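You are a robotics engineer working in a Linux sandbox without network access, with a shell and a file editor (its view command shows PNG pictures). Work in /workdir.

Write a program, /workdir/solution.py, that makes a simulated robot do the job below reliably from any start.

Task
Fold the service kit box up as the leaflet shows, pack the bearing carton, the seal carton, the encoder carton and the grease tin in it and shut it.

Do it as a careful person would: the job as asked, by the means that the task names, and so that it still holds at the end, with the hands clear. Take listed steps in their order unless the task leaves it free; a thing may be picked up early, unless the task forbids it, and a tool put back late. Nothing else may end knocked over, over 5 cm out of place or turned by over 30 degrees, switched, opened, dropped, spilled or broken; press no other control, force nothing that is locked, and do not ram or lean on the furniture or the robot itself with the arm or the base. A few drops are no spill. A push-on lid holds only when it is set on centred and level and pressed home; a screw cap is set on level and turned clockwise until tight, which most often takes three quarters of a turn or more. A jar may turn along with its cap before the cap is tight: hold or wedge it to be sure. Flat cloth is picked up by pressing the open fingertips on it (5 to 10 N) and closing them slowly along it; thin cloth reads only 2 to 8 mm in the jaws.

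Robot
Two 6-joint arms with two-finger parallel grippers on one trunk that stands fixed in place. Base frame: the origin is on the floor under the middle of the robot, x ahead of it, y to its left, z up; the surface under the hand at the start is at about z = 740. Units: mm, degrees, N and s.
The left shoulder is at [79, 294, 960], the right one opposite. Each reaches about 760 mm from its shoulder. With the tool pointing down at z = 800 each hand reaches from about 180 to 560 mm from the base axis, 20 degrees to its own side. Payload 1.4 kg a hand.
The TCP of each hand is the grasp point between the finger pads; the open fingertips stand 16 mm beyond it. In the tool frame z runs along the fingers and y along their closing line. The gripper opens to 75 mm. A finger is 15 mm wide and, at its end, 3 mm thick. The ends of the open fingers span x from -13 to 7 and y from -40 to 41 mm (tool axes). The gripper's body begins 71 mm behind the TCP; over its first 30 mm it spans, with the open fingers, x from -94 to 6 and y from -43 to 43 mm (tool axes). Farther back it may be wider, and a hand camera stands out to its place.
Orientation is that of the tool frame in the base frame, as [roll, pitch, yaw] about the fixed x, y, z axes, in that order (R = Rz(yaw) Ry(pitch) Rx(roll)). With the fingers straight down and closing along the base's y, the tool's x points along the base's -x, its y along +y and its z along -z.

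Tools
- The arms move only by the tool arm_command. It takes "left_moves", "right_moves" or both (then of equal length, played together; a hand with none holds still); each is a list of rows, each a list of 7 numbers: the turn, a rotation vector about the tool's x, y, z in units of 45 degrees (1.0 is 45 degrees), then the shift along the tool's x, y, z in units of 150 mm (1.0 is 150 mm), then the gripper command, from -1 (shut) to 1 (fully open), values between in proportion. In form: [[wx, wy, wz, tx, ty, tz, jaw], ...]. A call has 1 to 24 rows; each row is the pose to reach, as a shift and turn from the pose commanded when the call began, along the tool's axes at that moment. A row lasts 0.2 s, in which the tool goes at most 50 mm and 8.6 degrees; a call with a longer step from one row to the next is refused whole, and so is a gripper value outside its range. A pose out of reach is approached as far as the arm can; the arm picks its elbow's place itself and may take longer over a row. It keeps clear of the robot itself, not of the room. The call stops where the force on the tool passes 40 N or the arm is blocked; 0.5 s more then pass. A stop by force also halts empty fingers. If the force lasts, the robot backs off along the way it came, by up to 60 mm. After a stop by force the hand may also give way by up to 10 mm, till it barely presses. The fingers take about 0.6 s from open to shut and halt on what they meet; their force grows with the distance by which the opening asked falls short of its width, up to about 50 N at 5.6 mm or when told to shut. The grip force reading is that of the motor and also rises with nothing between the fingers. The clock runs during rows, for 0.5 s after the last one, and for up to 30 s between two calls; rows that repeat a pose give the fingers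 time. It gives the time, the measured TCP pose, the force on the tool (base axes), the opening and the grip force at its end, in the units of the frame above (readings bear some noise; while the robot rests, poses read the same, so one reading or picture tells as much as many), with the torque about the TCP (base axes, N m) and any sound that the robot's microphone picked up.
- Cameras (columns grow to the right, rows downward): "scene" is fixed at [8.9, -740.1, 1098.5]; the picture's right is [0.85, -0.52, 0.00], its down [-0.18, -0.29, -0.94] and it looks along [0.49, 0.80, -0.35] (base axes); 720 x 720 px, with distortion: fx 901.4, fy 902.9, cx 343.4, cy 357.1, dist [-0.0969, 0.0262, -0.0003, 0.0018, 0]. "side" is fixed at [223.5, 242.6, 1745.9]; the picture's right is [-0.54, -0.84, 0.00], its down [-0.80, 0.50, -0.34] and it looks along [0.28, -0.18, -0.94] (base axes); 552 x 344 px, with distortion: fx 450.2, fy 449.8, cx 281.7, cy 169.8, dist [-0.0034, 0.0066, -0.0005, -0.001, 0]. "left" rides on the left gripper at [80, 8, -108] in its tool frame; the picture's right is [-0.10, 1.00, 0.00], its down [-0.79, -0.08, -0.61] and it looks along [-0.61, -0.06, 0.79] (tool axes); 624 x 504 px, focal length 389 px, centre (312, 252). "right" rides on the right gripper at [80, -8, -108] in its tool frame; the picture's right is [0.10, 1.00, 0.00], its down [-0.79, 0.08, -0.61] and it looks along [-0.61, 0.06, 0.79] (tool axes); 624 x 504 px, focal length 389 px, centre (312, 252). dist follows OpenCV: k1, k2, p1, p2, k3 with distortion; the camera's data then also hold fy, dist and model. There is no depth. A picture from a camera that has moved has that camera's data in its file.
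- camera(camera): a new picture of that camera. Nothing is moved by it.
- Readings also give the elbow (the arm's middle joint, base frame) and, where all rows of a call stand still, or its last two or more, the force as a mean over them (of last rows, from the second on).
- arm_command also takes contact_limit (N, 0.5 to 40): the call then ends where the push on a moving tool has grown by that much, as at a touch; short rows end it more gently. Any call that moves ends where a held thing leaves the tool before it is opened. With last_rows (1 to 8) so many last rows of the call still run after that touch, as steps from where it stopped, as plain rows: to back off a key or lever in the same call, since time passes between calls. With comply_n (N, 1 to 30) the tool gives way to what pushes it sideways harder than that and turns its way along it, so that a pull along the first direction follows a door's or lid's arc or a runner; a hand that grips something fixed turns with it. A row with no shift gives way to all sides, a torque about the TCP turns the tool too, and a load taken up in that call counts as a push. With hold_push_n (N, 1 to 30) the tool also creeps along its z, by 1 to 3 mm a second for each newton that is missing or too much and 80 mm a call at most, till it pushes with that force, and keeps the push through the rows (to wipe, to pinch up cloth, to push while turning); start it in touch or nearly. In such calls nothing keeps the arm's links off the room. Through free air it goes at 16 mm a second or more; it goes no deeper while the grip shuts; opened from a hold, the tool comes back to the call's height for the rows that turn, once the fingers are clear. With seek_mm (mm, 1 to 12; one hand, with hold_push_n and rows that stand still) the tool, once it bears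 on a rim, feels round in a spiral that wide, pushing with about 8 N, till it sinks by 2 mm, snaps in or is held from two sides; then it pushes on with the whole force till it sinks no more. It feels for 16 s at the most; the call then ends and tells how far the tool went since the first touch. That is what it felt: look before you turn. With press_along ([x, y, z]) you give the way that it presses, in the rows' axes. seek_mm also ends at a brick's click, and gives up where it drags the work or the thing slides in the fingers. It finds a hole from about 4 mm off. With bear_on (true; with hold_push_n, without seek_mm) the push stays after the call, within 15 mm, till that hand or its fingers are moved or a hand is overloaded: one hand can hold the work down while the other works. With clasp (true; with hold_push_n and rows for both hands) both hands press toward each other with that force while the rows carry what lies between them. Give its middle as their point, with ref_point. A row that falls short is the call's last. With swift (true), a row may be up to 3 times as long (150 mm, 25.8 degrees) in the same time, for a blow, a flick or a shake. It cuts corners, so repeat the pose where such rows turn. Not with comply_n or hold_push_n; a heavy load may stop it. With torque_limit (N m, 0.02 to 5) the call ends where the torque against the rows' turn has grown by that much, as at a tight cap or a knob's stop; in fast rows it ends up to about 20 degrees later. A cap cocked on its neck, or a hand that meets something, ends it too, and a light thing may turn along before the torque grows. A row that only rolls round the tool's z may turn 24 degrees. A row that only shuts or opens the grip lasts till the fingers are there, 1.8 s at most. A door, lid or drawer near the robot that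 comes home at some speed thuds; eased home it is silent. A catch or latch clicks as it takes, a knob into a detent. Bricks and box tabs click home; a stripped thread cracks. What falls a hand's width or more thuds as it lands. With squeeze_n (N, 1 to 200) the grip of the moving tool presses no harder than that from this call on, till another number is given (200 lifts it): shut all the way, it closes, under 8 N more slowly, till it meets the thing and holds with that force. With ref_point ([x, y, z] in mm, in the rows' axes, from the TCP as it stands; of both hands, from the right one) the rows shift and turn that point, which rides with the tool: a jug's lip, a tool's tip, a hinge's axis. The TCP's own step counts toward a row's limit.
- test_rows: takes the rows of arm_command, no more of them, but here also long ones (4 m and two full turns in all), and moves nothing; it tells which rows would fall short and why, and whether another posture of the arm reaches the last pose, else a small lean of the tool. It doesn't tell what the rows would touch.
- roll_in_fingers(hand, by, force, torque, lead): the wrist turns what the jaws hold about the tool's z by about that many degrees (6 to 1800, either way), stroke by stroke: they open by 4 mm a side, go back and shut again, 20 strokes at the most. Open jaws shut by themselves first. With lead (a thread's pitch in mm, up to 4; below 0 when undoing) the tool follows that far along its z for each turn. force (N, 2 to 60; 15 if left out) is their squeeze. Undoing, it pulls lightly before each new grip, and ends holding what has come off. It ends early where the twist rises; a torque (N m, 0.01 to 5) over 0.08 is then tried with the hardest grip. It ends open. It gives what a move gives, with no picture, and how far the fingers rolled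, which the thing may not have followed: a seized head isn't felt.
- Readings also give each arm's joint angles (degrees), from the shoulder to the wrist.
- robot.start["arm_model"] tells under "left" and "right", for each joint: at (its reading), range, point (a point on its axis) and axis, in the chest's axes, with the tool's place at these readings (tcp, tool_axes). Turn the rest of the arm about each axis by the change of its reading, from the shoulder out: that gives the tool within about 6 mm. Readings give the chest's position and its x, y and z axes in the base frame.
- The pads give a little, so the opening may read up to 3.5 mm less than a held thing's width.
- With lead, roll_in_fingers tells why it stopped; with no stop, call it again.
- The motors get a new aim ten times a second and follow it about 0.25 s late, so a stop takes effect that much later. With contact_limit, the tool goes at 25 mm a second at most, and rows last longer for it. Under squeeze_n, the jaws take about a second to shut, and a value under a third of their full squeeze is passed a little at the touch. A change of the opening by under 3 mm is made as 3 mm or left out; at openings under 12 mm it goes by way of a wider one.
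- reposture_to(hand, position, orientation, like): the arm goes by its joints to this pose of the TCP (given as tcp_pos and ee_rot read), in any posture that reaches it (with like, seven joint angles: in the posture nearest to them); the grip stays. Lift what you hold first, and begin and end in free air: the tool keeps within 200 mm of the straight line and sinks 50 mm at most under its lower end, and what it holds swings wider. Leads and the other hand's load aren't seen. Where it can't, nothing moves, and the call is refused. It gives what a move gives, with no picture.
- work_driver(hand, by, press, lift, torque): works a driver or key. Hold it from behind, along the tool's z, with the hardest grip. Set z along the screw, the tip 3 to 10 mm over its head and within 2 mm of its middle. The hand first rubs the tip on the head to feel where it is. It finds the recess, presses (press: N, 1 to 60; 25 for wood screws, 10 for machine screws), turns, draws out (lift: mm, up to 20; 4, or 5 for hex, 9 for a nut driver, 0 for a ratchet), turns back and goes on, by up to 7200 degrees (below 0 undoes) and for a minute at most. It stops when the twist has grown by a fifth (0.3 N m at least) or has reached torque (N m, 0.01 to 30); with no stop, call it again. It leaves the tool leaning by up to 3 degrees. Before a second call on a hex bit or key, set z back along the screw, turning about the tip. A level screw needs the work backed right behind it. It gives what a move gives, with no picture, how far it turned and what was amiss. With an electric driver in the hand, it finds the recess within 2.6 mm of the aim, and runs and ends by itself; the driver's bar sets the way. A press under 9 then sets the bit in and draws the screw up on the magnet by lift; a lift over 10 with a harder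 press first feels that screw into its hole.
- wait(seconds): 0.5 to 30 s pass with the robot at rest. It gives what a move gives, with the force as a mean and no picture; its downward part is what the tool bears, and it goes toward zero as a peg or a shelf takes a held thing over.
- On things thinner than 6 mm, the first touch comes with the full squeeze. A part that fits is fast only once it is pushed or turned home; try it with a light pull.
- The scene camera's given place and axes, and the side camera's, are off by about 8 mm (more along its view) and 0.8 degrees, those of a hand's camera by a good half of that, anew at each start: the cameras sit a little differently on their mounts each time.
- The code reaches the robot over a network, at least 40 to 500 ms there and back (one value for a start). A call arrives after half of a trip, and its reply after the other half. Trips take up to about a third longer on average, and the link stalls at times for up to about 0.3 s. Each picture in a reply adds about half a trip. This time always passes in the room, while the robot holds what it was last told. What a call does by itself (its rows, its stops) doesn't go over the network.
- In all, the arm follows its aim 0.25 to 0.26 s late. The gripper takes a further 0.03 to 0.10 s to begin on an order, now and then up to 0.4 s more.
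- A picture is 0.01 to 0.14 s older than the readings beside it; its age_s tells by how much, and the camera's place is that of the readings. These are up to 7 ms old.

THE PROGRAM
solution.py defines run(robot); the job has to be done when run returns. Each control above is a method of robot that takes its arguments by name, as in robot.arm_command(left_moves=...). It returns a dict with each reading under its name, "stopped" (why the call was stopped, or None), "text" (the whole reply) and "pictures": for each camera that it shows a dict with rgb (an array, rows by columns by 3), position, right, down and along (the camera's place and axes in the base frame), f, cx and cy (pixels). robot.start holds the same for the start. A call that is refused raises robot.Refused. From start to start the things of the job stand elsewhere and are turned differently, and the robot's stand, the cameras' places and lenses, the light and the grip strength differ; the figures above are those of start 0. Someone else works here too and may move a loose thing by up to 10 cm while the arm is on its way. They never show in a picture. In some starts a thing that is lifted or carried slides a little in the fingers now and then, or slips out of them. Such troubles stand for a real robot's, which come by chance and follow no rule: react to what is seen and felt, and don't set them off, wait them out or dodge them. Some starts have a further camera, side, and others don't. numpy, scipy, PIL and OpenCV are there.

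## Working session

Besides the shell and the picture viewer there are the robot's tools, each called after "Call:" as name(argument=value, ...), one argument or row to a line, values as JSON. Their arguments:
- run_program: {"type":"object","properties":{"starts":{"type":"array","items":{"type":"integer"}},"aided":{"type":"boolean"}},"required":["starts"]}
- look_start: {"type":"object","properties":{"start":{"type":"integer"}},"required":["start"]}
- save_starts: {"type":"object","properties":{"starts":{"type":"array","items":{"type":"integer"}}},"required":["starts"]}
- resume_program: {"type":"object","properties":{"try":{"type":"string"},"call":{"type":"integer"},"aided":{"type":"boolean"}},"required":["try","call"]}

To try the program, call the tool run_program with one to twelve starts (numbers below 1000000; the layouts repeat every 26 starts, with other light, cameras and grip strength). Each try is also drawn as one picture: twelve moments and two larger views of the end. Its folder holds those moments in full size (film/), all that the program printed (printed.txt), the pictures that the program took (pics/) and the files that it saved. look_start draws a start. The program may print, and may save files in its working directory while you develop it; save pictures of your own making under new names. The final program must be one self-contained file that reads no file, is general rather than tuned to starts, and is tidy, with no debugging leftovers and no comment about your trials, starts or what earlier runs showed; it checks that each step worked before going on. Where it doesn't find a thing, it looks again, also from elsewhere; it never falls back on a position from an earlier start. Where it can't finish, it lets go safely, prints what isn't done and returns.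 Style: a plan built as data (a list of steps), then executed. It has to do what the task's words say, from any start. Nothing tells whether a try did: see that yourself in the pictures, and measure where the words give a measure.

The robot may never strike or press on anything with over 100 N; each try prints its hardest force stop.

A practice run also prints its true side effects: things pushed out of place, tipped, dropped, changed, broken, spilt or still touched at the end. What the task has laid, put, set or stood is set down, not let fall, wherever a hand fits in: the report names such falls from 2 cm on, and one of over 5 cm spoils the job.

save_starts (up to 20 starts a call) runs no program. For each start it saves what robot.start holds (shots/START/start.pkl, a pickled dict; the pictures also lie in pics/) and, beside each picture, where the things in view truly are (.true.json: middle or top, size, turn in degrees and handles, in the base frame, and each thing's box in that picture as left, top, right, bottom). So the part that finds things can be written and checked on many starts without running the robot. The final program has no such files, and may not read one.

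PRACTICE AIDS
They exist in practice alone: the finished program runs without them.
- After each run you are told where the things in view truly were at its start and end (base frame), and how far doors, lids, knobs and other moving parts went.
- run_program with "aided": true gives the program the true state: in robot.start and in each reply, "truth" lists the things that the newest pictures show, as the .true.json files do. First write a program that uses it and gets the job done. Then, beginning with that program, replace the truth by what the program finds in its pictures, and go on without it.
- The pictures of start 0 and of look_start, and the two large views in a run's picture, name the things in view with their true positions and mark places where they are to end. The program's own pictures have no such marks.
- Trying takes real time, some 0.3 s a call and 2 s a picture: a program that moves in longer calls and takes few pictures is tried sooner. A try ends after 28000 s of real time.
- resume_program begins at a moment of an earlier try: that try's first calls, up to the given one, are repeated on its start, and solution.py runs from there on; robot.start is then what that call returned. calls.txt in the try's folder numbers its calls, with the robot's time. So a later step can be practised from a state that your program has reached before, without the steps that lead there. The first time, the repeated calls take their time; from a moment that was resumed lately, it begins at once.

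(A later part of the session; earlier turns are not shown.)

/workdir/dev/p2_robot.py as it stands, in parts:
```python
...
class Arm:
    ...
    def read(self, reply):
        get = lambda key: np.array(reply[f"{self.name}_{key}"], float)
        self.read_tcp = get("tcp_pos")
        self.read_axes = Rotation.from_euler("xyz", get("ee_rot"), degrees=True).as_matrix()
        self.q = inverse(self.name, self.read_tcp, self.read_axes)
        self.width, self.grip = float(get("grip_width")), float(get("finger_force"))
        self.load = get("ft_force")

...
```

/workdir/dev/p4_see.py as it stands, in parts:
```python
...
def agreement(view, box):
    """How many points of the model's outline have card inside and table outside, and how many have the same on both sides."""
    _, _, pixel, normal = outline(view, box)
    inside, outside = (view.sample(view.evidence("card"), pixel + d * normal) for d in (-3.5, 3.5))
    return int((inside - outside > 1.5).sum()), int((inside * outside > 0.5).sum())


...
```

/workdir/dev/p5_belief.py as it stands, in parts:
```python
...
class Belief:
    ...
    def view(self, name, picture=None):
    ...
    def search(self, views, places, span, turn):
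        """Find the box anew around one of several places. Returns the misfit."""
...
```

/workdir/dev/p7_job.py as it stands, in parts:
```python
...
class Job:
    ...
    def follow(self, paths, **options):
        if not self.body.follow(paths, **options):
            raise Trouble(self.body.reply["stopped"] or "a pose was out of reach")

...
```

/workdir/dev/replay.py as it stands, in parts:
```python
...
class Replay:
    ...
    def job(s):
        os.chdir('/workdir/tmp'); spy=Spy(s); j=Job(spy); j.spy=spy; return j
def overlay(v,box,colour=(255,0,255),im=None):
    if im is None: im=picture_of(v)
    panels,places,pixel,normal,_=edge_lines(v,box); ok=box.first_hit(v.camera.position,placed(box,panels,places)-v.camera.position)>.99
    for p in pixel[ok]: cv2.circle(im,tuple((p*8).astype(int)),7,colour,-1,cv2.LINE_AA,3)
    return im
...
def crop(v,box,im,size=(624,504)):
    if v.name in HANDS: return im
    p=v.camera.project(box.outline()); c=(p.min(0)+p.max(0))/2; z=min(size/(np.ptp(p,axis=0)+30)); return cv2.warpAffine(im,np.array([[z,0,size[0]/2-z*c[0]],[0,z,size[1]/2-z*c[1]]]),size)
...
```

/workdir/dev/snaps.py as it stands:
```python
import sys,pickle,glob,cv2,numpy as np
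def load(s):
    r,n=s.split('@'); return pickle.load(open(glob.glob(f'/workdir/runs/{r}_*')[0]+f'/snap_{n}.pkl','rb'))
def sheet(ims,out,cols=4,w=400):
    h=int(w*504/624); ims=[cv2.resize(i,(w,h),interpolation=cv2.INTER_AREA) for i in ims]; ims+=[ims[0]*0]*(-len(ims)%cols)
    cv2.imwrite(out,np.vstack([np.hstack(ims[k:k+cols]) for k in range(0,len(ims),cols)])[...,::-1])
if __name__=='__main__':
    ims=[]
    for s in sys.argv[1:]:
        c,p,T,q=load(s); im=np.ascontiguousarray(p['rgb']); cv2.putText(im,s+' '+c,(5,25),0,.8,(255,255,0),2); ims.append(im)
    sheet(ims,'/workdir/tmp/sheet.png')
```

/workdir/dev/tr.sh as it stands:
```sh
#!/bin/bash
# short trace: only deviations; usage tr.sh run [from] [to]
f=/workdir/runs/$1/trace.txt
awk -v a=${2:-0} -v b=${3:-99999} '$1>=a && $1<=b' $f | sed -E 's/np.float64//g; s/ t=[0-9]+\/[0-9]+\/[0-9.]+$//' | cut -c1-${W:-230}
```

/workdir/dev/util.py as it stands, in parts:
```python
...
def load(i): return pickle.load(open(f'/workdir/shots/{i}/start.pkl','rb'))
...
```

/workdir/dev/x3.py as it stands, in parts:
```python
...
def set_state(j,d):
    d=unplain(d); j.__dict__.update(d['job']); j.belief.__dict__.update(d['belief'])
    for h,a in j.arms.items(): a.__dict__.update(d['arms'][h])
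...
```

```bash
cd /workdir; W=170 bash dev/tr.sh 092_start17 16 155 | grep -v CHECK
```

```text
16 survey box 382,-71,0 d(-9,6,0.1)  edge 194.0 [(445, 0), (86, 145), (253, 7), (277, 0), (97, 4), (102, 3), (32, 1), (58, 0), (214, 0), (239, 0), (105, 0), (115, 0)] [('
16 == lift side+ [('right', (0, -1, -25), 5.7), ('left', '((-65.0), 55)', 0.8)]
19 look l  [[-2, 1, -1]] [(113, 0)] box 384,-72,-0 d(-7,5,-0.2) 
22 look r  [[-1, -1, 0]] [(90, 0)] box 384,-71,0 d(-7,6,0.2) 
26    touch out (60,2) in (-14,7) ph-4 w75 S0 [8, 0, 3] 42mm 8° | [-1, 1, 20]  @391,-77,0
27    up out (45,17) in (-29,9) ph6 w75 S0 [16, -1, -4] 65mm 14° | [-6, -5, 17] rs=16 @391,-77,0
28    up out (29,38) in (-42,16) ph17 w75 S0 [13, -2, 1] 84mm 16° | [-4, -2, 17] rs=47 @390,-78,-1
29    up out (27,39) in (-44,16) ph17 w75 S0 [9, -2, 3] 83mm 16° | [-6, -3, 17] rs=49 @390,-78,-1
32 look r s+ [[2, 1, -1]] [(27, 3), (258, 3)] box 382,-71,-1 d(-8,7,0.3) s+=21(-11) 
32 HELPED side+
36    touch out (48,1) in (-26,6) ph-4 w75 S0 [4, 0, 1] 12mm 2° | [0, -2, 18] rs=21 @390,-78,-1
37    up out (35,18) in (-40,18) ph-0 w75 S0 [10, 1, 2] 62mm 12° | [-7, 0, 19] rs=44 @390,-78,-1
38    up out (-3,19) in (-78,17) ph1 w75 S0 [10, 2, 0] 54mm 11° | [-3, -2, 18] rs=92 @390,-78,-1
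39    up out (-4,18) in (-79,16) ph1 w75 S0 [5, 0, 3] 54mm 11° | [-4, 0, 17] rs=92 @390,-78,-1
42 look r s+ [[-1, 1, 0]] [(36, 0), (231, 1)] box 382,-71,-1 d(-7,7,0.2) s+=48 
43 == fold side+ [('right', (-55, 1, 0), 2.1)]
46 look r  [[1, 1, 1]] [(59, 0)] box 382,-71,-1 d(-7,7,0.2) s+=48 
48    stand out (43,0) in (-32,1) ph-0 w75 S0 [-4, -2, 10] 29mm 3° | [0, 0, 1] rs=48 @389,-78,-1
49    at w67.9 out (36,-1) in (-33,-0) ph-1 w69 S0 [7, 0, 19] 70mm 9° | [1, 1, 0] rs=48 @389,-78,-1
50    at w60.5 out (24,11) in (-35,-2) ph12 w60 S0 [3, 2, 20] 82mm 12° | [1, 1, 0] rs=68 @389,-78,-1
51    at w50.7 out (11,20) in (-35,-2) ph26 w51 S0 [1, 0, 22] 94mm 16° | [1, 1, 0] rs=90 @389,-78,-1
52    at w38.0 out (-3,22) in (-33,-2) ph38 w38 S0 [-1, -1, 21] 97mm 17° | [2, -1, 0] rs=112 @390,-78,-1
53    at w22.6 out (-15,12) in (-32,-2) ph38 w21 S0 [3, -2, 15] 97mm 18° | [1, 0, 0] rs=130 @390,-78,-1
56 look r s+ [[0, 1, 0]] [(57, 0), (377, 0)] box 382,-72,-1 d(-7,6,0.1) s+=65 
60    stand out (30,0) in (-45,1) ph-0 w75 S0 [-2, -1, 10] 28mm 2° | [1, 0, 0] rs=65 @389,-78,-1
61    at w68.0 out (22,-1) in (-47,-0) ph-1 w69 S0 [6, 1, 20] 67mm 8° | [0, 0, -1] rs=65 @390,-78,-1
62    at w63.4 out (13,14) in (-48,-1) ph14 w63 S0 [3, 0, 19] 81mm 12° | [1, 0, 0] rs=83 @390,-78,-1
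63    at w55.6 out (1,27) in (-49,-1) ph30 w57 S0 [0, -1, 22] 96mm 16° | [1, 0, 0] rs=100 @390,-78,-1
64    at w42.1 out (-15,24) in (-47,-1) ph38 w41 S0 [2, -2, 17] 93mm 17° | [1, 0, 1] rs=121 @390,-78,-1
65    at w30.3 out (-22,17) in (-45,-1) ph38 w29 S0 [1, -3, 17] 94mm 17° | [0, 0, 0] rs=134 @390,-77,-1
68 look r s+ [[0, 0, 0]] [(60, 0), (345, 0)] box 383,-72,-1 d(-6,5,0.1) s+=70 
72    stand out (26,1) in (-48,1) ph-0 w75 S0 [-1, -1, 9] 28mm 2° | [1, 0, 0] rs=70 @389,-77,-1
73    at w66.9 out (16,-1) in (-50,-0) ph-1 w66 S0 [6, 2, 19] 66mm 8° | [1, 0, 1] rs=70 @390,-77,-1
74    at w63.3 out (10,17) in (-50,-0) ph16 w62 S0 [2, -1, 19] 84mm 13° | [1, -1, -1] rs=87 @390,-77,-1
75    at w55.8 out (-5,29) in (-51,-1) ph34 w55 S0 [-1, -1, 22] 96mm 17° | [1, 0, -1] rs=106 @390,-77,-1
76    at w41.0 out (-19,23) in (-49,-1) ph38 w39 S0 [1, -1, 19] 92mm 17° | [1, 0, 1] rs=125 @390,-77,-1
77    at w30.4 out (-26,17) in (-49,-1) ph38 w30 S3 [4, -2, 18] 93mm 17° | [1, 0, 0] rfe=-3 rs=136 rbe=-3 @390,-77,-1
80 look r s+ [[0, 0, 0]] [(59, 0), (341, 1)] box 383,-71,-1 d(-7,6,0.2) s+=73 
80 awkward lift side- 9.3 to [380.  80.] 15.0
80 slide left side+ (35, -1, 30) 0.6
83 look l  [[-3, 2, -3]] [(124, 1)] box 385,-72,-1 d(-5,5,0.2) s+=73 
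94 look ls  [[5, -1, 1]] [(119, 2), (313, 17)] box 376,79,15 d(-6,7,0.1) s+=73 
94 == lift side- [('right', (0, -1, 42), 4.8), ('left', '((15.0), 55)', 1.7)]
96 look l  [[1, 0, 1]] [(153, 0)] box 375,78,15 d(-7,6,0.3) s+=73 
99 look r  [[2, 1, -2]] [(106, 4)] box 373,77,16 d(-9,5,0.6) s+=73 
102    touch out (54,-3) in (-21,5) ph-7 w75 S0 [-1, -2, 4] 13mm 3° | [-3, 1, 20] rs=73 @382,72,15
103    up out (-27,49) in (-100,62) ph-13 w75 S0 [-3, -2, 2] 7mm 2° | [8, 2, 17] ls=3 rs=73 @383,72,15
104    up out (-30,37) in (-105,35) ph-0 w75 S0 [-3, -2, 2] 2mm 0° | [7, 2, 18] ls=3 rs=73 @383,72,15
105    up out (-30,37) in (-105,35) ph-0 w75 S0 [-2, -1, -1] 2mm 0° | [5, 2, 18] ls=3 rs=73 @383,72,15
108 look r s- [[0, 2, 0]] [(113, 5), (253, 1)] box 374,76,16 d(-9,4,0.8) s-=3 s+=73 
112    touch out (50,-2) in (-25,5) ph-6 w75 S0 [-3, -2, 3] 12mm 3° | [0, -1, 16] ls=3 rs=73 @383,72,15
113    up out (31,35) in (-44,32) ph1 w75 S0 [-11, -5, 2] 68mm 14° | [8, 2, 18] ls=48 rs=73 @383,72,15
114    up out (-3,41) in (-77,31) ph7 w75 S0 [-9, -2, 3] 30mm 6° | [6, 1, 18] ls=92 rs=73 @383,72,15
115    up out (-4,41) in (-78,31) ph7 w75 S0 [-4, -2, 2] 30mm 6° | [6, 0, 17] ls=92 rs=73 @383,72,15
118 look r s- [[0, 1, 0]] [(72, 5), (180, 1)] box 375,76,16 d(-8,4,0.9) s-=47 s+=73 
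119 == fold side- [('left', (-28, 1, 15), 0.4)]
122 look l  [[-3, -4, 1]] [(97, 0)] box 377,79,16 d(-6,7,0.7) s-=47 s+=73 
126    stand out (48,-0) in (-27,-1) ph1 w75 S0 [0, 0, 8] 26mm 4° | [0, 0, -1] ls=47 rs=73 @383,72,15
127    at w63.3 out (37,-3) in (-26,-2) ph-0 w63 S0 [-4, 0, 16] 49mm 8° | [0, 0, 0] ls=48 rs=73 @382,72,15
128    at w56.0 out (27,10) in (-27,-2) ph12 w56 S0 [-4, -1, 16] 44mm 6° | [0, 0, 0] ls=68 rs=73 @382,72,15
129    at w46.6 out (15,19) in (-27,-1) ph26 w46 S0 [-3, -4, 15] 51mm 7° | [0, 0, -1] ls=90 rs=73 @382,72,15
130    at w34.3 out (-0,20) in (-27,-0) ph37 w33 S0 [3, -7, 17] 61mm 9° | [-1, 0, 0] ls=111 rs=73 @382,72,15
131    at w19.3 out (-13,12) in (-29,0) ph37 w19 S0 [-5, -2, 13] 56mm 9° | [0, 0, -1] ls=126 rs=73 @384,74,15
134 look l s- [[-1, -1, 0]] [(95, 0), (251, 15)] box 378,79,15 d(-6,5,0.5) s-=63 s+=73 
136    stand out (34,-1) in (-41,-1) ph0 w75 S0 [0, 0, 10] 27mm 5° | [0, 0, 0] ls=63 rs=73 @384,74,15
137    at w64.6 out (25,-3) in (-40,-3) ph-1 w65 S0 [-3, -1, 19] 49mm 8° | [0, 1, 0] ls=63 rs=73 @383,74,15
138    at w59.8 out (18,13) in (-42,-2) ph14 w61 S0 [-5, -1, 16] 45mm 6° | [1, 0, 0] ls=79 rs=73 @383,74,15
139    at w52.1 out (3,24) in (-42,-1) ph29 w52 S0 [-7, 0, 19] 53mm 7° | [0, 0, -1] ls=100 rs=73 @383,74,15
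140    at w38.8 out (-11,23) in (-42,0) ph37 w38 S0 [-9, -2, 15] 55mm 9° | [0, 0, 0] ls=118 rs=73 @383,74,15
141    at w27.2 out (-19,17) in (-41,1) ph37 w27 S0 [-6, -2, 13] 57mm 9° | [0, -1, 0] ls=132 rs=73 @383,74,15
144 look l s- [[0, -1, 0]] [(96, 0), (249, 13)] box 377,79,15 d(-6,5,0.4) s-=69 s+=73 
147    stand out (29,-0) in (-46,-1) ph0 w75 S0 [0, -1, 9] 28mm 5° | [-1, 0, -1] ls=68 rs=73 @383,74,15
148    at w65.6 out (20,-3) in (-45,-2) ph-0 w66 S0 [0, -2, 17] 51mm 8° | [1, 0, 0] ls=68 rs=73 @383,74,15
149    at w61.7 out (13,15) in (-47,-2) ph16 w62 S0 [-5, -1, 16] 46mm 6° | [0, -1, 1] ls=85 rs=73 @383,74,15
150    at w54.2 out (-2,28) in (-48,-1) ph32 w54 S0 [-6, -2, 16] 56mm 7° | [0, 0, 0] ls=105 rs=73 @383,74,15
151    at w39.4 out (-15,25) in (-48,0) ph37 w41 S0 [-3, -4, 12] 57mm 9° | [0, 0, 0] ls=120 rs=73 @383,74,15
152    at w28.9 out (-23,18) in (-46,1) ph37 w29 S3 [-6, -1, 11] 57mm 9° | [0, 1, 0] lbe=-3 ls=136 lfe=-3 rs=73 @383,74,15
155 look l s- [[0, -1, 0]] [(96, 1), (251, 16)] box 377,80,15 d(-6,6,0.3) s-=72 s+=73 
155 == twist front ear- [('right', '((-1, 0), 8, 25)', 1.9), ('left', '(45, (160.0))', 0.1)]
```

```bash
cd /workdir; for f in $(ls -d runs/*/ | sed -n '1,200p'); do if [ -f $f/trace.txt ] && grep -qE "(rs|ls)=1[3-9][0-9]" $f/trace.txt; then echo $f; python3 - $f/trace.txt <<'EOF'
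import sys,re
for k in('rs','ls'):
    seq=[int(m[1]) for l in open(sys.argv[1]) for m in [re.search(r'\b'+k+r'=(-?\d+)',l)] if m]
    out=[seq[0]] if seq else []
    for v in seq[1:]:
        if len(out)>1 and (v-out[-1])*(out[-1]-out[-2])>=0: out[-1]=v
        elif abs(v-out[-1])>3: out.append(v)
    print('  ',k,out[:16])
EOF
fi; done; ls runs | wc -l
```

```text
runs/031_start17/
   rs [30, 10, 101, 66, 134, 128, 133, 78]
   ls [64, 29, 132, 67, 128, 124, 132, 76]
runs/075_start17/
   rs [24, 6, 37, 13, 59, 27, 93, 46, 129, 68, 139, 75, 141, 79, 142, 82]
   ls []
runs/076_start17/
   rs [31, 10, 33, 12, 53, 24, 84, 44, 126, 65, 135, 73, 142, 78, 142, 71]
   ls []
runs/077_start17/
   rs [18, 51, 23, 92, 48, 129, 67, 136, 73, 138, 75, 91, 76, 92, 77]
   ls [43, 96, 47, 133, 69, 138, 74, 140, 73, 136, 70, 86, 69, 79]
runs/092_start1/
   rs [17, 50, 24, 90, 46, 129, 64, 130, 69, 135, 71, 88, 72, 88, 72, 76]
   ls [4, 74, 37, 128, 64, 133, 69, 136, 73, 80, 72, 76, 69, 74, 68, 72]
runs/092_start16/
   rs [26, 56, 30, 94, 49, 129, 65, 135, 72, 137, 75, 92, 75, 92, 76, 89]
   ls [48, 68, 34, 114, 57, 123, 66, 134, 71, 136, 74, 84, 75, 83, 74, 89]
runs/092_start17/
   rs [16, 49, 21, 92, 48, 130, 65, 134, 70, 136, 73, 88, 73, 81, 74, 87]
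   ls [3, 92, 47, 126, 63, 132, 68, 136, 73, 90, 73, 88, 72, 77]
runs/092_start6/
   rs []
   ls [26, 56, 27, 94, 48, 128, 64, 132, 69, 135, 72]
97
```

```bash
cd /workdir; W=170 bash dev/tr.sh 092_start6 16 40 | grep -v CHECK;  W=170 bash dev/tr.sh 092_start6 77 254 | grep -v CHECK | grep -E "==|touch|look" | head -40; W=170 bash dev/tr.sh 092_start6 96 106;  W=170 bash dev/tr.sh 092_start16 95 130 | grep -v CHECK; W=170 bash dev/tr.sh 092_start1 80 103 | grep -v CHECK
```

```text
16 survey box 398,-37,206 d(-12,-2,-0.3)  edge 188.0 [(320, 1), (150, 6), (57, 16), (415, 0), (93, 1), (157, 1), (0, 0), (59, 2), (179, 1), (205, 2), (132, 0), (113, 1)] 
16 == lift side- [('left', (-28, -1, 42), 3.6), ('right', '((65.0), 20)', 0.8)]
18 look r  [[0, -1, -1]] [(154, 0)] box 398,-38,206 d(-12,-3,-0.3) 
21 look l  [[0, 1, 0]] [(172, 5)] box 397,-36,206 d(-14,-1,-0.5) 
24    touch out (57,-4) in (-18,4) ph-5 w75 S0 [4, 2, 3] 41mm 7° | [-1, -2, 21]  @411,-35,-154
25    up out (42,21) in (-33,16) ph4 w75 S1 [11, 5, -2] 77mm 16° | [-5, -2, 17] ls=26 @411,-35,-154
26    up out (24,38) in (-49,19) ph15 w75 S0 [8, 6, 4] 84mm 17° | [-5, -1, 15] ls=56 @411,-35,-154
27    up out (24,37) in (-49,18) ph15 w75 S0 [8, 6, 5] 84mm 17° | [-4, -1, 15] ls=56 @411,-35,-154
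30 look l s- [[1, 2, 0]] [(154, 0), (316, 1)] box 398,-35,206 d(-13,0,-0.4) s-=26 
33    touch out (44,7) in (-31,11) ph-3 w75 S0 [-1, 4, 1] 18mm 4° | [1, 0, 17] ls=27 @411,-35,-154
34    up out (7,19) in (-68,24) ph-6 w75 S0 [3, 3, 2] 58mm 11° | [-4, -2, 16] ls=75 @410,-35,-154
35    up out (-8,17) in (-83,16) ph-1 w75 S0 [9, -1, -1] 62mm 13° | [-2, -3, 17] ls=94 @410,-34,-154
36    up out (-8,16) in (-83,16) ph-1 w75 S0 [9, 0, 0] 61mm 13° | [-3, -3, 18] ls=94 @410,-34,-154
39 look l s- [[-1, 0, 0]] [(142, 1), (266, 1)] box 397,-35,206 d(-13,-1,-0.3) s-=48 
40 == fold side- [('left', (-55, -1, 15), 1.3)]
77 look l s- [[-1, 0, 0]] [(139, 0), (332, 1)] box 397,-36,206 d(-13,-1,-0.1) s-=73 
79 look l  [[0, 0, 0]] [(151, 2)] box 397,-35,206 d(-13,0,-0.3) s-=73 
91 look ls  [[1, 0, -1]] [(127, 1), (404, 0)] box 382,-42,167 d(-12,-1,0.5) s-=73 
91 == lift side+ [('left', (-28, 1, 42), 5.5), ('right', '((-15.0), 55)', 1.6)]
94 look r  [[1, 0, -1]] [(159, 0)] box 383,-42,166 d(-11,-1,0.3) s-=73 
97 look l  [[-1, 2, 1]] [(140, 0)] box 383,-42,166 d(-11,-1,-0.1) s-=73 
100    touch out (65,-5) in (-10,-1) ph-4 w75 S0 [-5, 3, 5] 25mm 6° | [-2, 0, 20] ls=73 @394,-41,166
106 look l s+ [[0, 0, 0]] [(150, 0), (346, 0)] box 385,-42,166 d(-10,-1,0.1) s-=73 
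110    touch out (60,-5) in (-15,1) ph-5 w75 S0 [-5, 2, 3] 21mm 5° | [0, 2, 17] ls=73 @395,-41,166
116 look l s+ [[0, 1, 0]] [(149, 0), (344, 0)] box 386,-43,166 d(-9,-2,-0.2) s-=73 
119    touch out (60,-5) in (-15,1) ph-5 w75 S1 [-8, 5, 7] 21mm 5° | [1, 1, 18] ls=73 @395,-41,166
125 look l s+ [[1, 1, 0]] [(150, 0), (344, 0)] box 387,-43,165 d(-9,-2,0.5) s-=72 
129    touch out (62,-6) in (-13,-0) ph-5 w75 S0 [-1, 4, 8] 22mm 6° | [-1, 0, 17] ls=72 @395,-41,165
135 look l s+ [[1, 1, 0]] [(152, 0), (342, 0)] box 388,-42,165 d(-8,-1,0.3) s-=72 
139    touch out (52,-5) in (-22,3) ph-6 w75 S0 [-2, 2, 6] 14mm 3° | [-2, 1, 19] ls=72 @396,-41,165
145 look l s+ [[0, 0, 0]] [(148, 0), (343, 0)] box 387,-43,165 d(-9,-3,0.2) s-=72 
146 == lift side+ [('left', (-28, 1, 42), 5.3), ('right', '((-15.0), 55)', 1.7)]
149 look r  [[-1, -1, 0]] [(160, 0)] box 386,-43,165 d(-10,-3,-0.0) s-=72 
152 look l  [[1, 0, 0]] [(133, 0)] box 387,-43,165 d(-9,-3,-0.0) s-=72 
155    touch out (65,-6) in (-10,-1) ph-4 w75 S0 [-4, 1, 7] 24mm 6° | [-1, 1, 19] ls=72 @396,-40,165
161 look l s+ [[1, 1, 0]] [(139, 0), (337, 0)] box 388,-43,165 d(-8,-3,-0.3) s-=72 
164    touch out (62,-6) in (-13,0) ph-5 w75 S0 [-5, 3, 7] 24mm 6° | [0, 0, 19] ls=72 @396,-40,165
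170 look l s+ [[0, 0, 0]] [(142, 0), (337, 0)] box 388,-43,165 d(-8,-3,-0.3) s-=72 
174    touch out (63,-6) in (-12,-0) ph-4 w75 S0 [-5, 2, 5] 24mm 5° | [1, 2, 17] ls=72 @396,-40,165
180 look l s+ [[0, 1, 0]] [(144, 0), (337, 0)] box 388,-43,165 d(-9,-3,0.5) s-=72 
184    touch out (64,-6) in (-11,-1) ph-4 w75 S0 [-5, 5, 6] 25mm 6° | [1, 1, 18] ls=72 @397,-40,164
190 look l s+ [[1, 1, 0]] [(146, 0), (332, 0)] box 389,-43,164 d(-8,-3,0.3) s-=72 
193    touch out (60,-6) in (-15,1) ph-5 w75 S0 [-5, 3, 5] 22mm 5° | [-3, 1, 18] ls=72 @397,-40,164
199 look l s+ [[1, 1, 0]] [(144, 0), (331, 0)] box 389,-43,164 d(-8,-3,0.0) s-=72 
200 == lift side+ [('left', (-55, 1, 42), 7.1), ('right', '((-15.0), 55)', 1.7)]
203 look r  [[-1, 0, 0]] [(163, 0)] box 389,-43,164 d(-8,-3,-0.1) s-=72 
206 look l  [[1, 1, 0]] [(138, 0)] box 390,-42,164 d(-7,-2,-0.1) s-=72 
210    touch out (63,-6) in (-12,-1) ph-4 w75 S0 [-5, 4, 4] 24mm 6° | [0, 0, 20] ls=72 @397,-40,164
216 look l s+ [[2, 2, 0]] [(161, 1), (328, 0)] box 391,-42,163 d(-8,-2,0.3) s-=72 
219    touch out (51,-5) in (-23,4) ph-6 w75 S0 [-5, 2, 2] 14mm 3° | [-1, 0, 18] ls=72 @399,-40,163
225 look l s+ [[1, 1, 0]] [(164, 0), (329, 0)] box 391,-42,163 d(-8,-2,-0.0) s-=72 
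228    touch out (58,-5) in (-17,1) ph-5 w75 S0 [-5, 4, 5] 20mm 5° | [-1, 0, 18] ls=72 @399,-40,163
234 look l s+ [[0, 1, 0]] [(165, 0), (328, 0)] box 391,-41,163 d(-8,-1,-0.1) s-=72 
238    touch out (52,-4) in (-22,5) ph-7 w75 S0 [-3, 1, 1] 14mm 3° | [-1, 2, 18] ls=72 @399,-40,163
244 look l s+ [[1, 1, 0]] [(164, 0), (325, 0)] box 392,-42,162 d(-8,-2,0.5) s-=72 
97 look l  [[-1, 2, 1]] [(140, 0)] box 383,-42,166 d(-11,-1,-0.1) s-=73 
100    touch out (65,-5) in (-10,-1) ph-4 w75 S0 [-5, 3, 5] 25mm 6° | [-2, 0, 20] ls=73 @394,-41,166
101    up out (-34,50) in (-107,66) ph-14 w75 S0 [-3, 1, 0] 5mm 1° | [3, -2, 19] ls=73 @395,-41,166
102    up out (-32,37) in (-107,35) ph1 w75 S0 [-5, 1, 2] 2mm 0° | [4, -2, 20] ls=73 @395,-41,166
103    up out (-32,37) in (-107,35) ph1 w75 S0 [-2, 0, 0] 2mm 1° | [4, -2, 20] ls=73 @395,-41,166
106 look l s+ [[0, 0, 0]] [(150, 0), (346, 0)] box 385,-42,166 d(-10,-1,0.1) s-=73 
95 look ls  [[-2, 0, -1]] [(98, 2), (325, 2)] box 385,-81,-29 d(-9,3,0.9) w-=86 
95 == lift side- [('left', (0, -1, -25), 4.1), ('right', '((65.0), -55)', 0.4)]
97 look r  [[0, 0, 0]] [(65, 2)] box 385,-81,-29 d(-9,3,0.9) w-=86 
100 look l  [[2, 1, 0]] [(76, 0)] box 382,-82,-29 d(-12,2,0.7) w-=86 
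104    touch out (61,-2) in (-14,4) ph-4 w75 S0 [-4, 4, 4] 20mm 4° | [0, -1, 18] llw=86 @394,-84,-30
105    up out (-25,55) in (-99,67) ph-11 w75 S0 [0, 0, 2] 8mm 2° | [7, -3, 18] llw=86 @394,-84,-30
106    up out (-17,41) in (-91,33) ph5 w75 S0 [-7, 5, 2] 4mm 0° | [5, -3, 18] llw=86 @394,-84,-30
107    up out (-18,41) in (-92,33) ph4 w75 S0 [-2, 1, 0] 3mm 0° | [5, -4, 19] llw=86 @394,-84,-30
110 look l s- [[0, 0, 0]] [(59, 0), (206, 2)] box 383,-82,-29 d(-11,2,0.9) w-=86 
114    touch out (62,-3) in (-12,2) ph-4 w75 S1 [-1, 3, 7] 22mm 5° | [0, 0, 17] llw=86 @394,-84,-30
115    up out (-26,55) in (-100,66) ph-11 w75 S0 [-3, 2, 1] 8mm 2° | [7, -5, 19] llw=86 @394,-84,-30
116    up out (-18,41) in (-93,33) ph4 w75 S0 [-8, 4, 2] 3mm 1° | [2, -4, 19] llw=86 @394,-84,-30
117    up out (-19,41) in (-93,33) ph4 w75 S0 [-2, 1, 1] 3mm 1° | [6, -2, 18] llw=86 @394,-84,-30
120 look l s- [[0, 0, 0]] [(56, 0), (207, 2)] box 384,-82,-29 d(-10,2,0.8) w-=86 
123    touch out (63,-2) in (-12,2) ph-3 w75 S0 [-3, 4, 4] 22mm 5° | [-1, 0, 17] llw=86 @394,-84,-30
124    up out (32,38) in (-43,33) ph2 w75 S0 [-13, 9, 3] 54mm 11° | [7, -4, 20] ls=48 llw=86 @395,-84,-30
125    up out (17,48) in (-56,30) ph13 w75 S0 [-11, 8, 4] 34mm 8° | [4, -5, 18] ls=68 llw=86 @395,-84,-30
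126    up out (16,48) in (-56,30) ph13 w75 S0 [-6, 4, 5] 34mm 8° | [5, -4, 19] ls=68 llw=86 @395,-84,-30
129 look l s- [[-1, -1, 0]] [(27, 0), (226, 2)] box 385,-82,-29 d(-10,2,0.6) s-=34 w-=86 
130 == fold side- [('right', (0, -1, 15), 0.3)]
80 look l s+ [[-1, 0, 0]] [(108, 0), (274, 0)] box 365,-54,17 d(-1,-0,-0.1) s+=72 
80 == lift side- [('right', (-28, 1, -25), 6.1), ('left', '((15.0), 55)', 1.7)]
82 look l  [[3, -1, 0]] [(64, 4)] box 362,-54,17 d(-4,0,-0.1) s+=72 
85 look r  [[1, -1, 0]] [(93, 0)] box 360,-53,17 d(-6,1,0.2) s+=72 
87    touch out (62,-4) in (-13,1) ph-4 w75 S0 [-4, -2, 2] 23mm 5° | [1, 0, 20] rs=72 @366,-54,17
88    up out (-23,42) in (-97,52) ph-9 w75 S0 [0, 0, 1] 2mm 2° | [8, 0, 20] ls=4 rs=72 @366,-54,17
89    up out (-24,42) in (-99,35) ph4 w75 S0 [-2, 0, 1] 2mm 0° | [7, 2, 21] ls=4 rs=72 @366,-54,17
90    up out (-24,42) in (-99,35) ph4 w75 S0 [-2, 0, 1] 2mm 0° | [7, 2, 21] ls=4 rs=72 @366,-54,17
93 look r s- [[0, 1, 0]] [(94, 3), (184, 0)] box 362,-54,17 d(-4,0,0.3) s-=4 s+=72 
96    touch out (50,-3) in (-24,4) ph-5 w75 S0 [0, 2, 0] 13mm 3° | [-1, -1, 19] ls=4 rs=72 @366,-54,17
97    up out (36,31) in (-39,24) ph4 w75 S0 [-10, -5, 2] 61mm 13° | [9, 1, 20] ls=42 rs=72 @366,-54,17
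98    up out (13,46) in (-60,29) ph13 w75 S0 [-4, -2, 4] 38mm 8° | [6, 3, 22] ls=74 rs=72 @366,-54,17
99    up out (13,47) in (-60,29) ph13 w75 S0 [-5, -2, 4] 37mm 8° | [7, 1, 21] ls=74 rs=72 @366,-54,17
102 look r s- [[0, 0, 0]] [(49, 2), (153, 0)] box 362,-53,17 d(-4,1,0.3) s-=37 s+=72 
103 == fold side- [('left', (0, 1, 15), 0.9)]
```

```bash
cd /workdir; ls runs/092_start6 runs/092_start6/film | head -60; ls runs/092_start6/pics | head -40; cat dev/replay.py
```

```text
runs/092_start6:
calls.txt
ck_16.pkl
ck_40.pkl
ck_77.pkl
film
film.png
log.pkl
look_104.pkl
look_114.pkl
look_123.pkl
look_133.pkl
look_143.pkl
look_148.pkl
look_151.pkl
look_159.pkl
look_168.pkl
look_17.pkl
look_178.pkl
look_188.pkl
look_197.pkl
look_20.pkl
look_202.pkl
look_205.pkl
look_214.pkl
look_223.pkl
look_232.pkl
look_242.pkl
look_251.pkl
look_28.pkl
look_37.pkl
look_42.pkl
look_52.pkl
look_64.pkl
look_75.pkl
look_78.pkl
look_89.pkl
look_93.pkl
look_96.pkl
pics
printed.txt
solution.py
trace.txt

runs/092_start6/film:
00_0s.png
01_35s.png
02_79s.png
03_98s.png
04_122s.png
05_148s.png
06_223s.png
07_261s.png
08_341s.png
09_388s.png
10_479s.png
11_524s.png
000_left.json
000_left.png
000_right.json
000_right.png
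000_scene.json
000_scene.png
000_side.json
000_side.png
003_left.json
003_left.png
005_right.json
005_right.png
008_left.json
008_left.png
010_right.json
010_right.png
013_left.json
013_left.png
015_right.json
015_right.png
018_left.json
018_left.png
020_right.json
020_right.png
023_right.json
023_right.png
027_left.json
027_left.png
037_left.json
037_left.png
038_scene.json
038_scene.png
048_left.json
048_left.png
049_scene.json
049_scene.png
054_left.json
054_left.png
066_left.json
066_left.png
"""Offline replay of a try's pictures."""
import sys,glob,pickle,os,time,cv2,numpy as np
sys.path.insert(0,'/workdir/dev')
for f in ['p1_math','p1b_shape','p2_robot','p3_box','p4_see','p5_belief','p5b_find','p6_plan']+sorted(os.path.basename(p)[:-3] for p in glob.glob('/workdir/dev/p7*.py'))+['dbg','x3']: exec(compile(open(f'/workdir/dev/{f}.py').read(),f,'exec'))
import util
np.set_printoptions(precision=1,suppress=True,linewidth=190)
class Replay:
    Refused=ValueError
    def __init__(s,run):
        s.dir=glob.glob(f'/workdir/runs/{run}')[0]; s.log={e[0]:e for e in pickle.load(open(s.dir+'/log.pkl','rb'))}; s.n=min(s.log)-1
        files=sorted((f for f in glob.glob(s.dir+'/pics/*.png') if not os.path.basename(f).startswith('000_')),key=lambda f:int(os.path.basename(f).split('_')[0]))
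        cams=[n for n,e in s.log.items() if e[1]=='camera']; s.files=dict(zip(cams[::-1],files[::-1]))
        i=int(s.dir.split('start')[1].split('_')[0]); s.start=util.load(i%26); s.start['truth']=list(util.truth(i%26).values())
        for c in list(s.start['pictures']):
            if os.path.exists(f'{s.dir}/pics/000_{c}.png'): s.start['pictures'][c]=util.loadpic(f'{s.dir}/pics/000_{c}.png')
    def pic(s,n):
        c,p=next(iter(s.log[n][3].items())); assert c in s.files[n]; return c,dict(p,rgb=cv2.imread(s.files[n])[...,::-1].copy())
    def arm_command(s,**k): s.n+=1; return s.log[s.n][2]
    def camera(s,camera):
        n=s.n+1
        if n in s.log and s.log[n][1]=='camera' and camera in s.log[n][3]: s.n=n
        else:
            n=[m for m in s.files if camera in s.log[m][3] and abs(m-s.n)<=4 and all(s.log[j][1]=='camera' for j in range(min(m,s.n),max(m,s.n)+1))]
            if not n: raise Trouble('no such picture: '+camera)
            n=n[0]
        return dict(s.log[n][2],pictures=dict([s.pic(n)]))
    def job(s):
        os.chdir('/workdir/tmp'); spy=Spy(s); j=Job(spy); j.spy=spy; return j
def overlay(v,box,colour=(255,0,255),im=None):
    if im is None: im=picture_of(v)
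    panels,places,pixel,normal,_=edge_lines(v,box); ok=box.first_hit(v.camera.position,placed(box,panels,places)-v.camera.position)>.99
    for p in pixel[ok]: cv2.circle(im,tuple((p*8).astype(int)),7,colour,-1,cv2.LINE_AA,3)
    return im
_init=View.__init__
def _keep(s,name,picture,casts): _init(s,name,picture,casts); s.raw=picture['rgb']
View.__init__=_keep
def picture_of(v):
    c=v.given; im=np.ascontiguousarray(v.raw).copy()
    return cv2.undistort(im,np.array([[c.focal[0],0,c.centre[0]],[0,c.focal[1],c.centre[1]],[0,0,1]]),c.distortion) if c.distortion.any() else im
def crop(v,box,im,size=(624,504)):
    if v.name in HANDS: return im
    p=v.camera.project(box.outline()); c=(p.min(0)+p.max(0))/2; z=min(size/(np.ptp(p,axis=0)+30)); return cv2.warpAffine(im,np.array([[z,0,size[0]/2-z*c[0]],[0,z,size[1]/2-z*c[1]]]),size)
from snaps import sheet
```

```bash
cd /workdir; (W=190 bash dev/tr.sh 092_start16 16 83; W=250 bash dev/tr.sh 092_start16 456 478;  W=250 bash dev/tr.sh 092_start16 543 564) | grep -v CHECK | grep -v look | sed -E 's/(rs|ls|rfe|lfe|lbe|rbe|fw|wt|iw)=[0-9]+ //g;s/\|[^]]*\]//'; grep -l "pinch side" runs/*/trace.txt
```

```text
16 survey box 446,-95,16 d(-11,2,0.3)  edge 240.0 [(313, 0), (61, 57), (219, 21), (350, 0), (100, 2), (143, 0), (24, 1), (65, 0), (152, 5), (201, 1), (121, 0), (113, 0)] [('l', [791.0, 82.0]
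16 == pinch wing- [('left', (205, 1, 15), 0.5)]
22    touch out (45,-5) in (-17,-3) ph-2 w62 S6 [-5, 1, 10] 27mm 5°   @456,-97,16
24    roll out (29,21) in (-5,-1) ph33 w41 S0 [-2, -2, 19] 49mm 7°  llw=16 @457,-97,16
32    touch out (47,-5) in (-20,-3) ph-2 w67 S3 [-2, 1, 10] 27mm 5°  llw=16 @456,-97,16
34    roll out (28,24) in (-3,-1) ph38 w40 S15 [-4, -2, 18] 54mm 9°  llw=57 @457,-97,16
41    touch out (42,-5) in (-22,-3) ph-2 w63 S4 [-4, 3, 10] 28mm 5°  llw=26 @456,-96,16
43    roll out (21,22) in (-5,1) ph39 w34 S11 [4, -6, 16] 55mm 9°  llw=75 @458,-96,15
46 == fold wing- [('left', (250, 1, 15), 0.3)]
52    stand out (50,-2) in (-25,-3) ph1 w75 S0 [-1, 1, 6] 19mm 4°  llw=38 @458,-96,15
53    at w59.0 out (37,-4) in (-23,-4) ph-0 w61 S2 [-1, -2, 13] 35mm 6°  llw=39 @457,-96,15
54    at w52.2 out (29,8) in (-22,-3) ph12 w52 S0 [-5, 0, 14] 28mm 4°  llw=63 @457,-96,15
55    at w42.9 out (17,16) in (-22,-2) ph25 w43 S0 [-2, -2, 16] 36mm 6°  llw=86 @457,-96,15
56    at w31.6 out (3,18) in (-21,-1) ph38 w31 S0 [-8, -3, 15] 51mm 9°  llw=108 @457,-96,15
57    at w17.3 out (-9,10) in (-22,-0) ph38 w16 S0 [-3, -3, 9] 50mm 10°  llw=127 @458,-95,15
63    stand out (32,-1) in (-42,-3) ph1 w75 S0 [1, 0, 8] 21mm 4°  llw=64 @458,-95,15
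64    at w61.3 out (20,-3) in (-41,-3) ph0 w61 S0 [-3, 0, 14] 37mm 6°  llw=66 @457,-95,15
65    at w55.6 out (11,17) in (-43,-2) ph19 w57 S0 [-3, -2, 15] 32mm 4°  llw=87 @457,-95,15
66    at w45.0 out (-8,25) in (-42,-1) ph38 w43 S0 [-4, -2, 14] 49mm 8°  llw=115 @457,-95,15
67    at w30.2 out (-18,18) in (-41,0) ph38 w29 S0 [-4, -3, 10] 49mm 10°  llw=129 @457,-94,15
68    at w18.2 out (-27,9) in (-40,0) ph36 w16 S0 [1, -3, 10] 47mm 10°  llw=154 @457,-94,15
75    stand out (32,-1) in (-42,-2) ph1 w75 S0 [3, -3, 5] 21mm 4°  llw=78 @458,-94,15
76    at w51.1 out (14,-3) in (-40,-3) ph-0 w54 S0 [-4, 1, 14] 35mm 6°  llw=78 @457,-94,15
77    at w47.9 out (1,18) in (-41,-1) ph25 w47 S0 [-5, -3, 14] 36mm 5°  llw=103 @457,-94,15
78    at w34.6 out (-15,21) in (-42,-0) ph38 w34 S0 [-7, -3, 12] 48mm 9°  llw=125 @457,-93,15
79    at w23.3 out (-24,13) in (-40,-0) ph38 w21 S0 [-5, -2, 11] 49mm 10°  llw=146 @457,-93,15
80    at w8.9 out (-30,9) in (-39,4) ph31 w11 S21 [1, -2, 11] 48mm 10°  llw=154 @457,-91,14
83 awkward lift side- 20.0 to [380. -80.] -30.0
83 slide left wing- (225, 1, 0) 2.2
456 == pinch wing+ [('left', (250, -1, 0), 0.5)]
463    touch out (45,-5) in (-23,-2) ph-3 w68 S3 [0, 0, 11] 25mm 3°  llw=85 @366,-85,14
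465    roll out (28,22) in (-15,-3) ph29 w50 S0 [4, 1, 18] 65mm 13°  llw=85 rlw=18 @365,-85,15
473    touch out (45,-5) in (-27,-2) ph-3 w72 S3 [2, 1, 11] 25mm 3°  llw=85 rlw=16 @366,-85,14
475    roll out (17,25) in (-20,-3) ph37 w46 S4 [4, 4, 18] 71mm 15°  llw=85 rlw=71 @366,-87,15
478 == fold wing+ [('left', (205, -1, 0), 0.5)]
543 == pinch flap [('left', (-30, -1, 0), 0.4)]
549    touch out (47,-4) in (-22,-1) ph-2 w69 S3 [2, 0, 10] 17mm 2°  llw=87 rlw=89 @365,-81,-1
551    roll out (32,26) in (-16,-1) ph30 w54 S4 [2, 0, 20] 37mm 4°  llw=87 lf=44 rlw=89 @365,-82,-1
559    touch out (45,-4) in (-25,-1) ph-2 w70 S3 [0, 2, 11] 18mm 3°  llw=87 lf=18 rlw=89 @365,-82,-1
561    roll out (20,26) in (-11,-0) ph40 w40 S4 [3, 4, 18] 48mm 9°  llw=87 lf=67 rlw=89 @366,-90,0
564 == fold flap [('left', (0, -1, 15), 0.4)]
```

```bash
cd /workdir; cat > tmp/t5.py <<'EOF'
exec(open('/workdir/dev/replay.py').read())
def show(run,ns,out,cols=3,w=520):
    R=Replay(run); ims=[]
    for n in ns:
        k=max(int(f.split('_')[-1][:-4]) for f in glob.glob(R.dir+'/look_*.pkl') if int(f.split('_')[-1][:-4])<n)
        d,cams,kw,T,n1=pickle.load(open(f'{R.dir}/look_{k}.pkl','rb')); j=R.job(); set_state(j,d); R.n=k
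        vs=[j.belief.view(c) for c in dict.fromkeys(cams+('scene',)*bool(kw.get('folds')))]
        pre=[overlay(v,j.box,(0,0,255)) for v in vs]
        m=j.belief.follow(vs,kw.get('folds') or {},2)
        print(n,cams,kw,m,[agreement(v,j.box) for v in vs])
        ims+=[crop(v,j.box,overlay(v,j.box,im=p)) for v,p in zip(vs,pre)]
    sheet(ims,out,cols,w)
if __name__=='__main__':
    show(sys.argv[1],[int(a) for a in sys.argv[2:]],'/workdir/tmp/o.png')
EOF
python3 tmp/t5.py 092_start16 626 644 660 405 728 774
```

```text
626 ('left',) {} 0.627906976744186 [(1, 27)]
644 ('left',) {} 0.3181818181818182 [(0, 7)]
660 ('left',) {} 0.21052631578947367 [(0, 4)]
405 ('right',) {} 0.24285714285714285 [(38, 17)]
728 ('right',) {} 0.14705882352941177 [(72, 15)]
774 ('right',) {} 0.19480519480519481 [(47, 15)]
```

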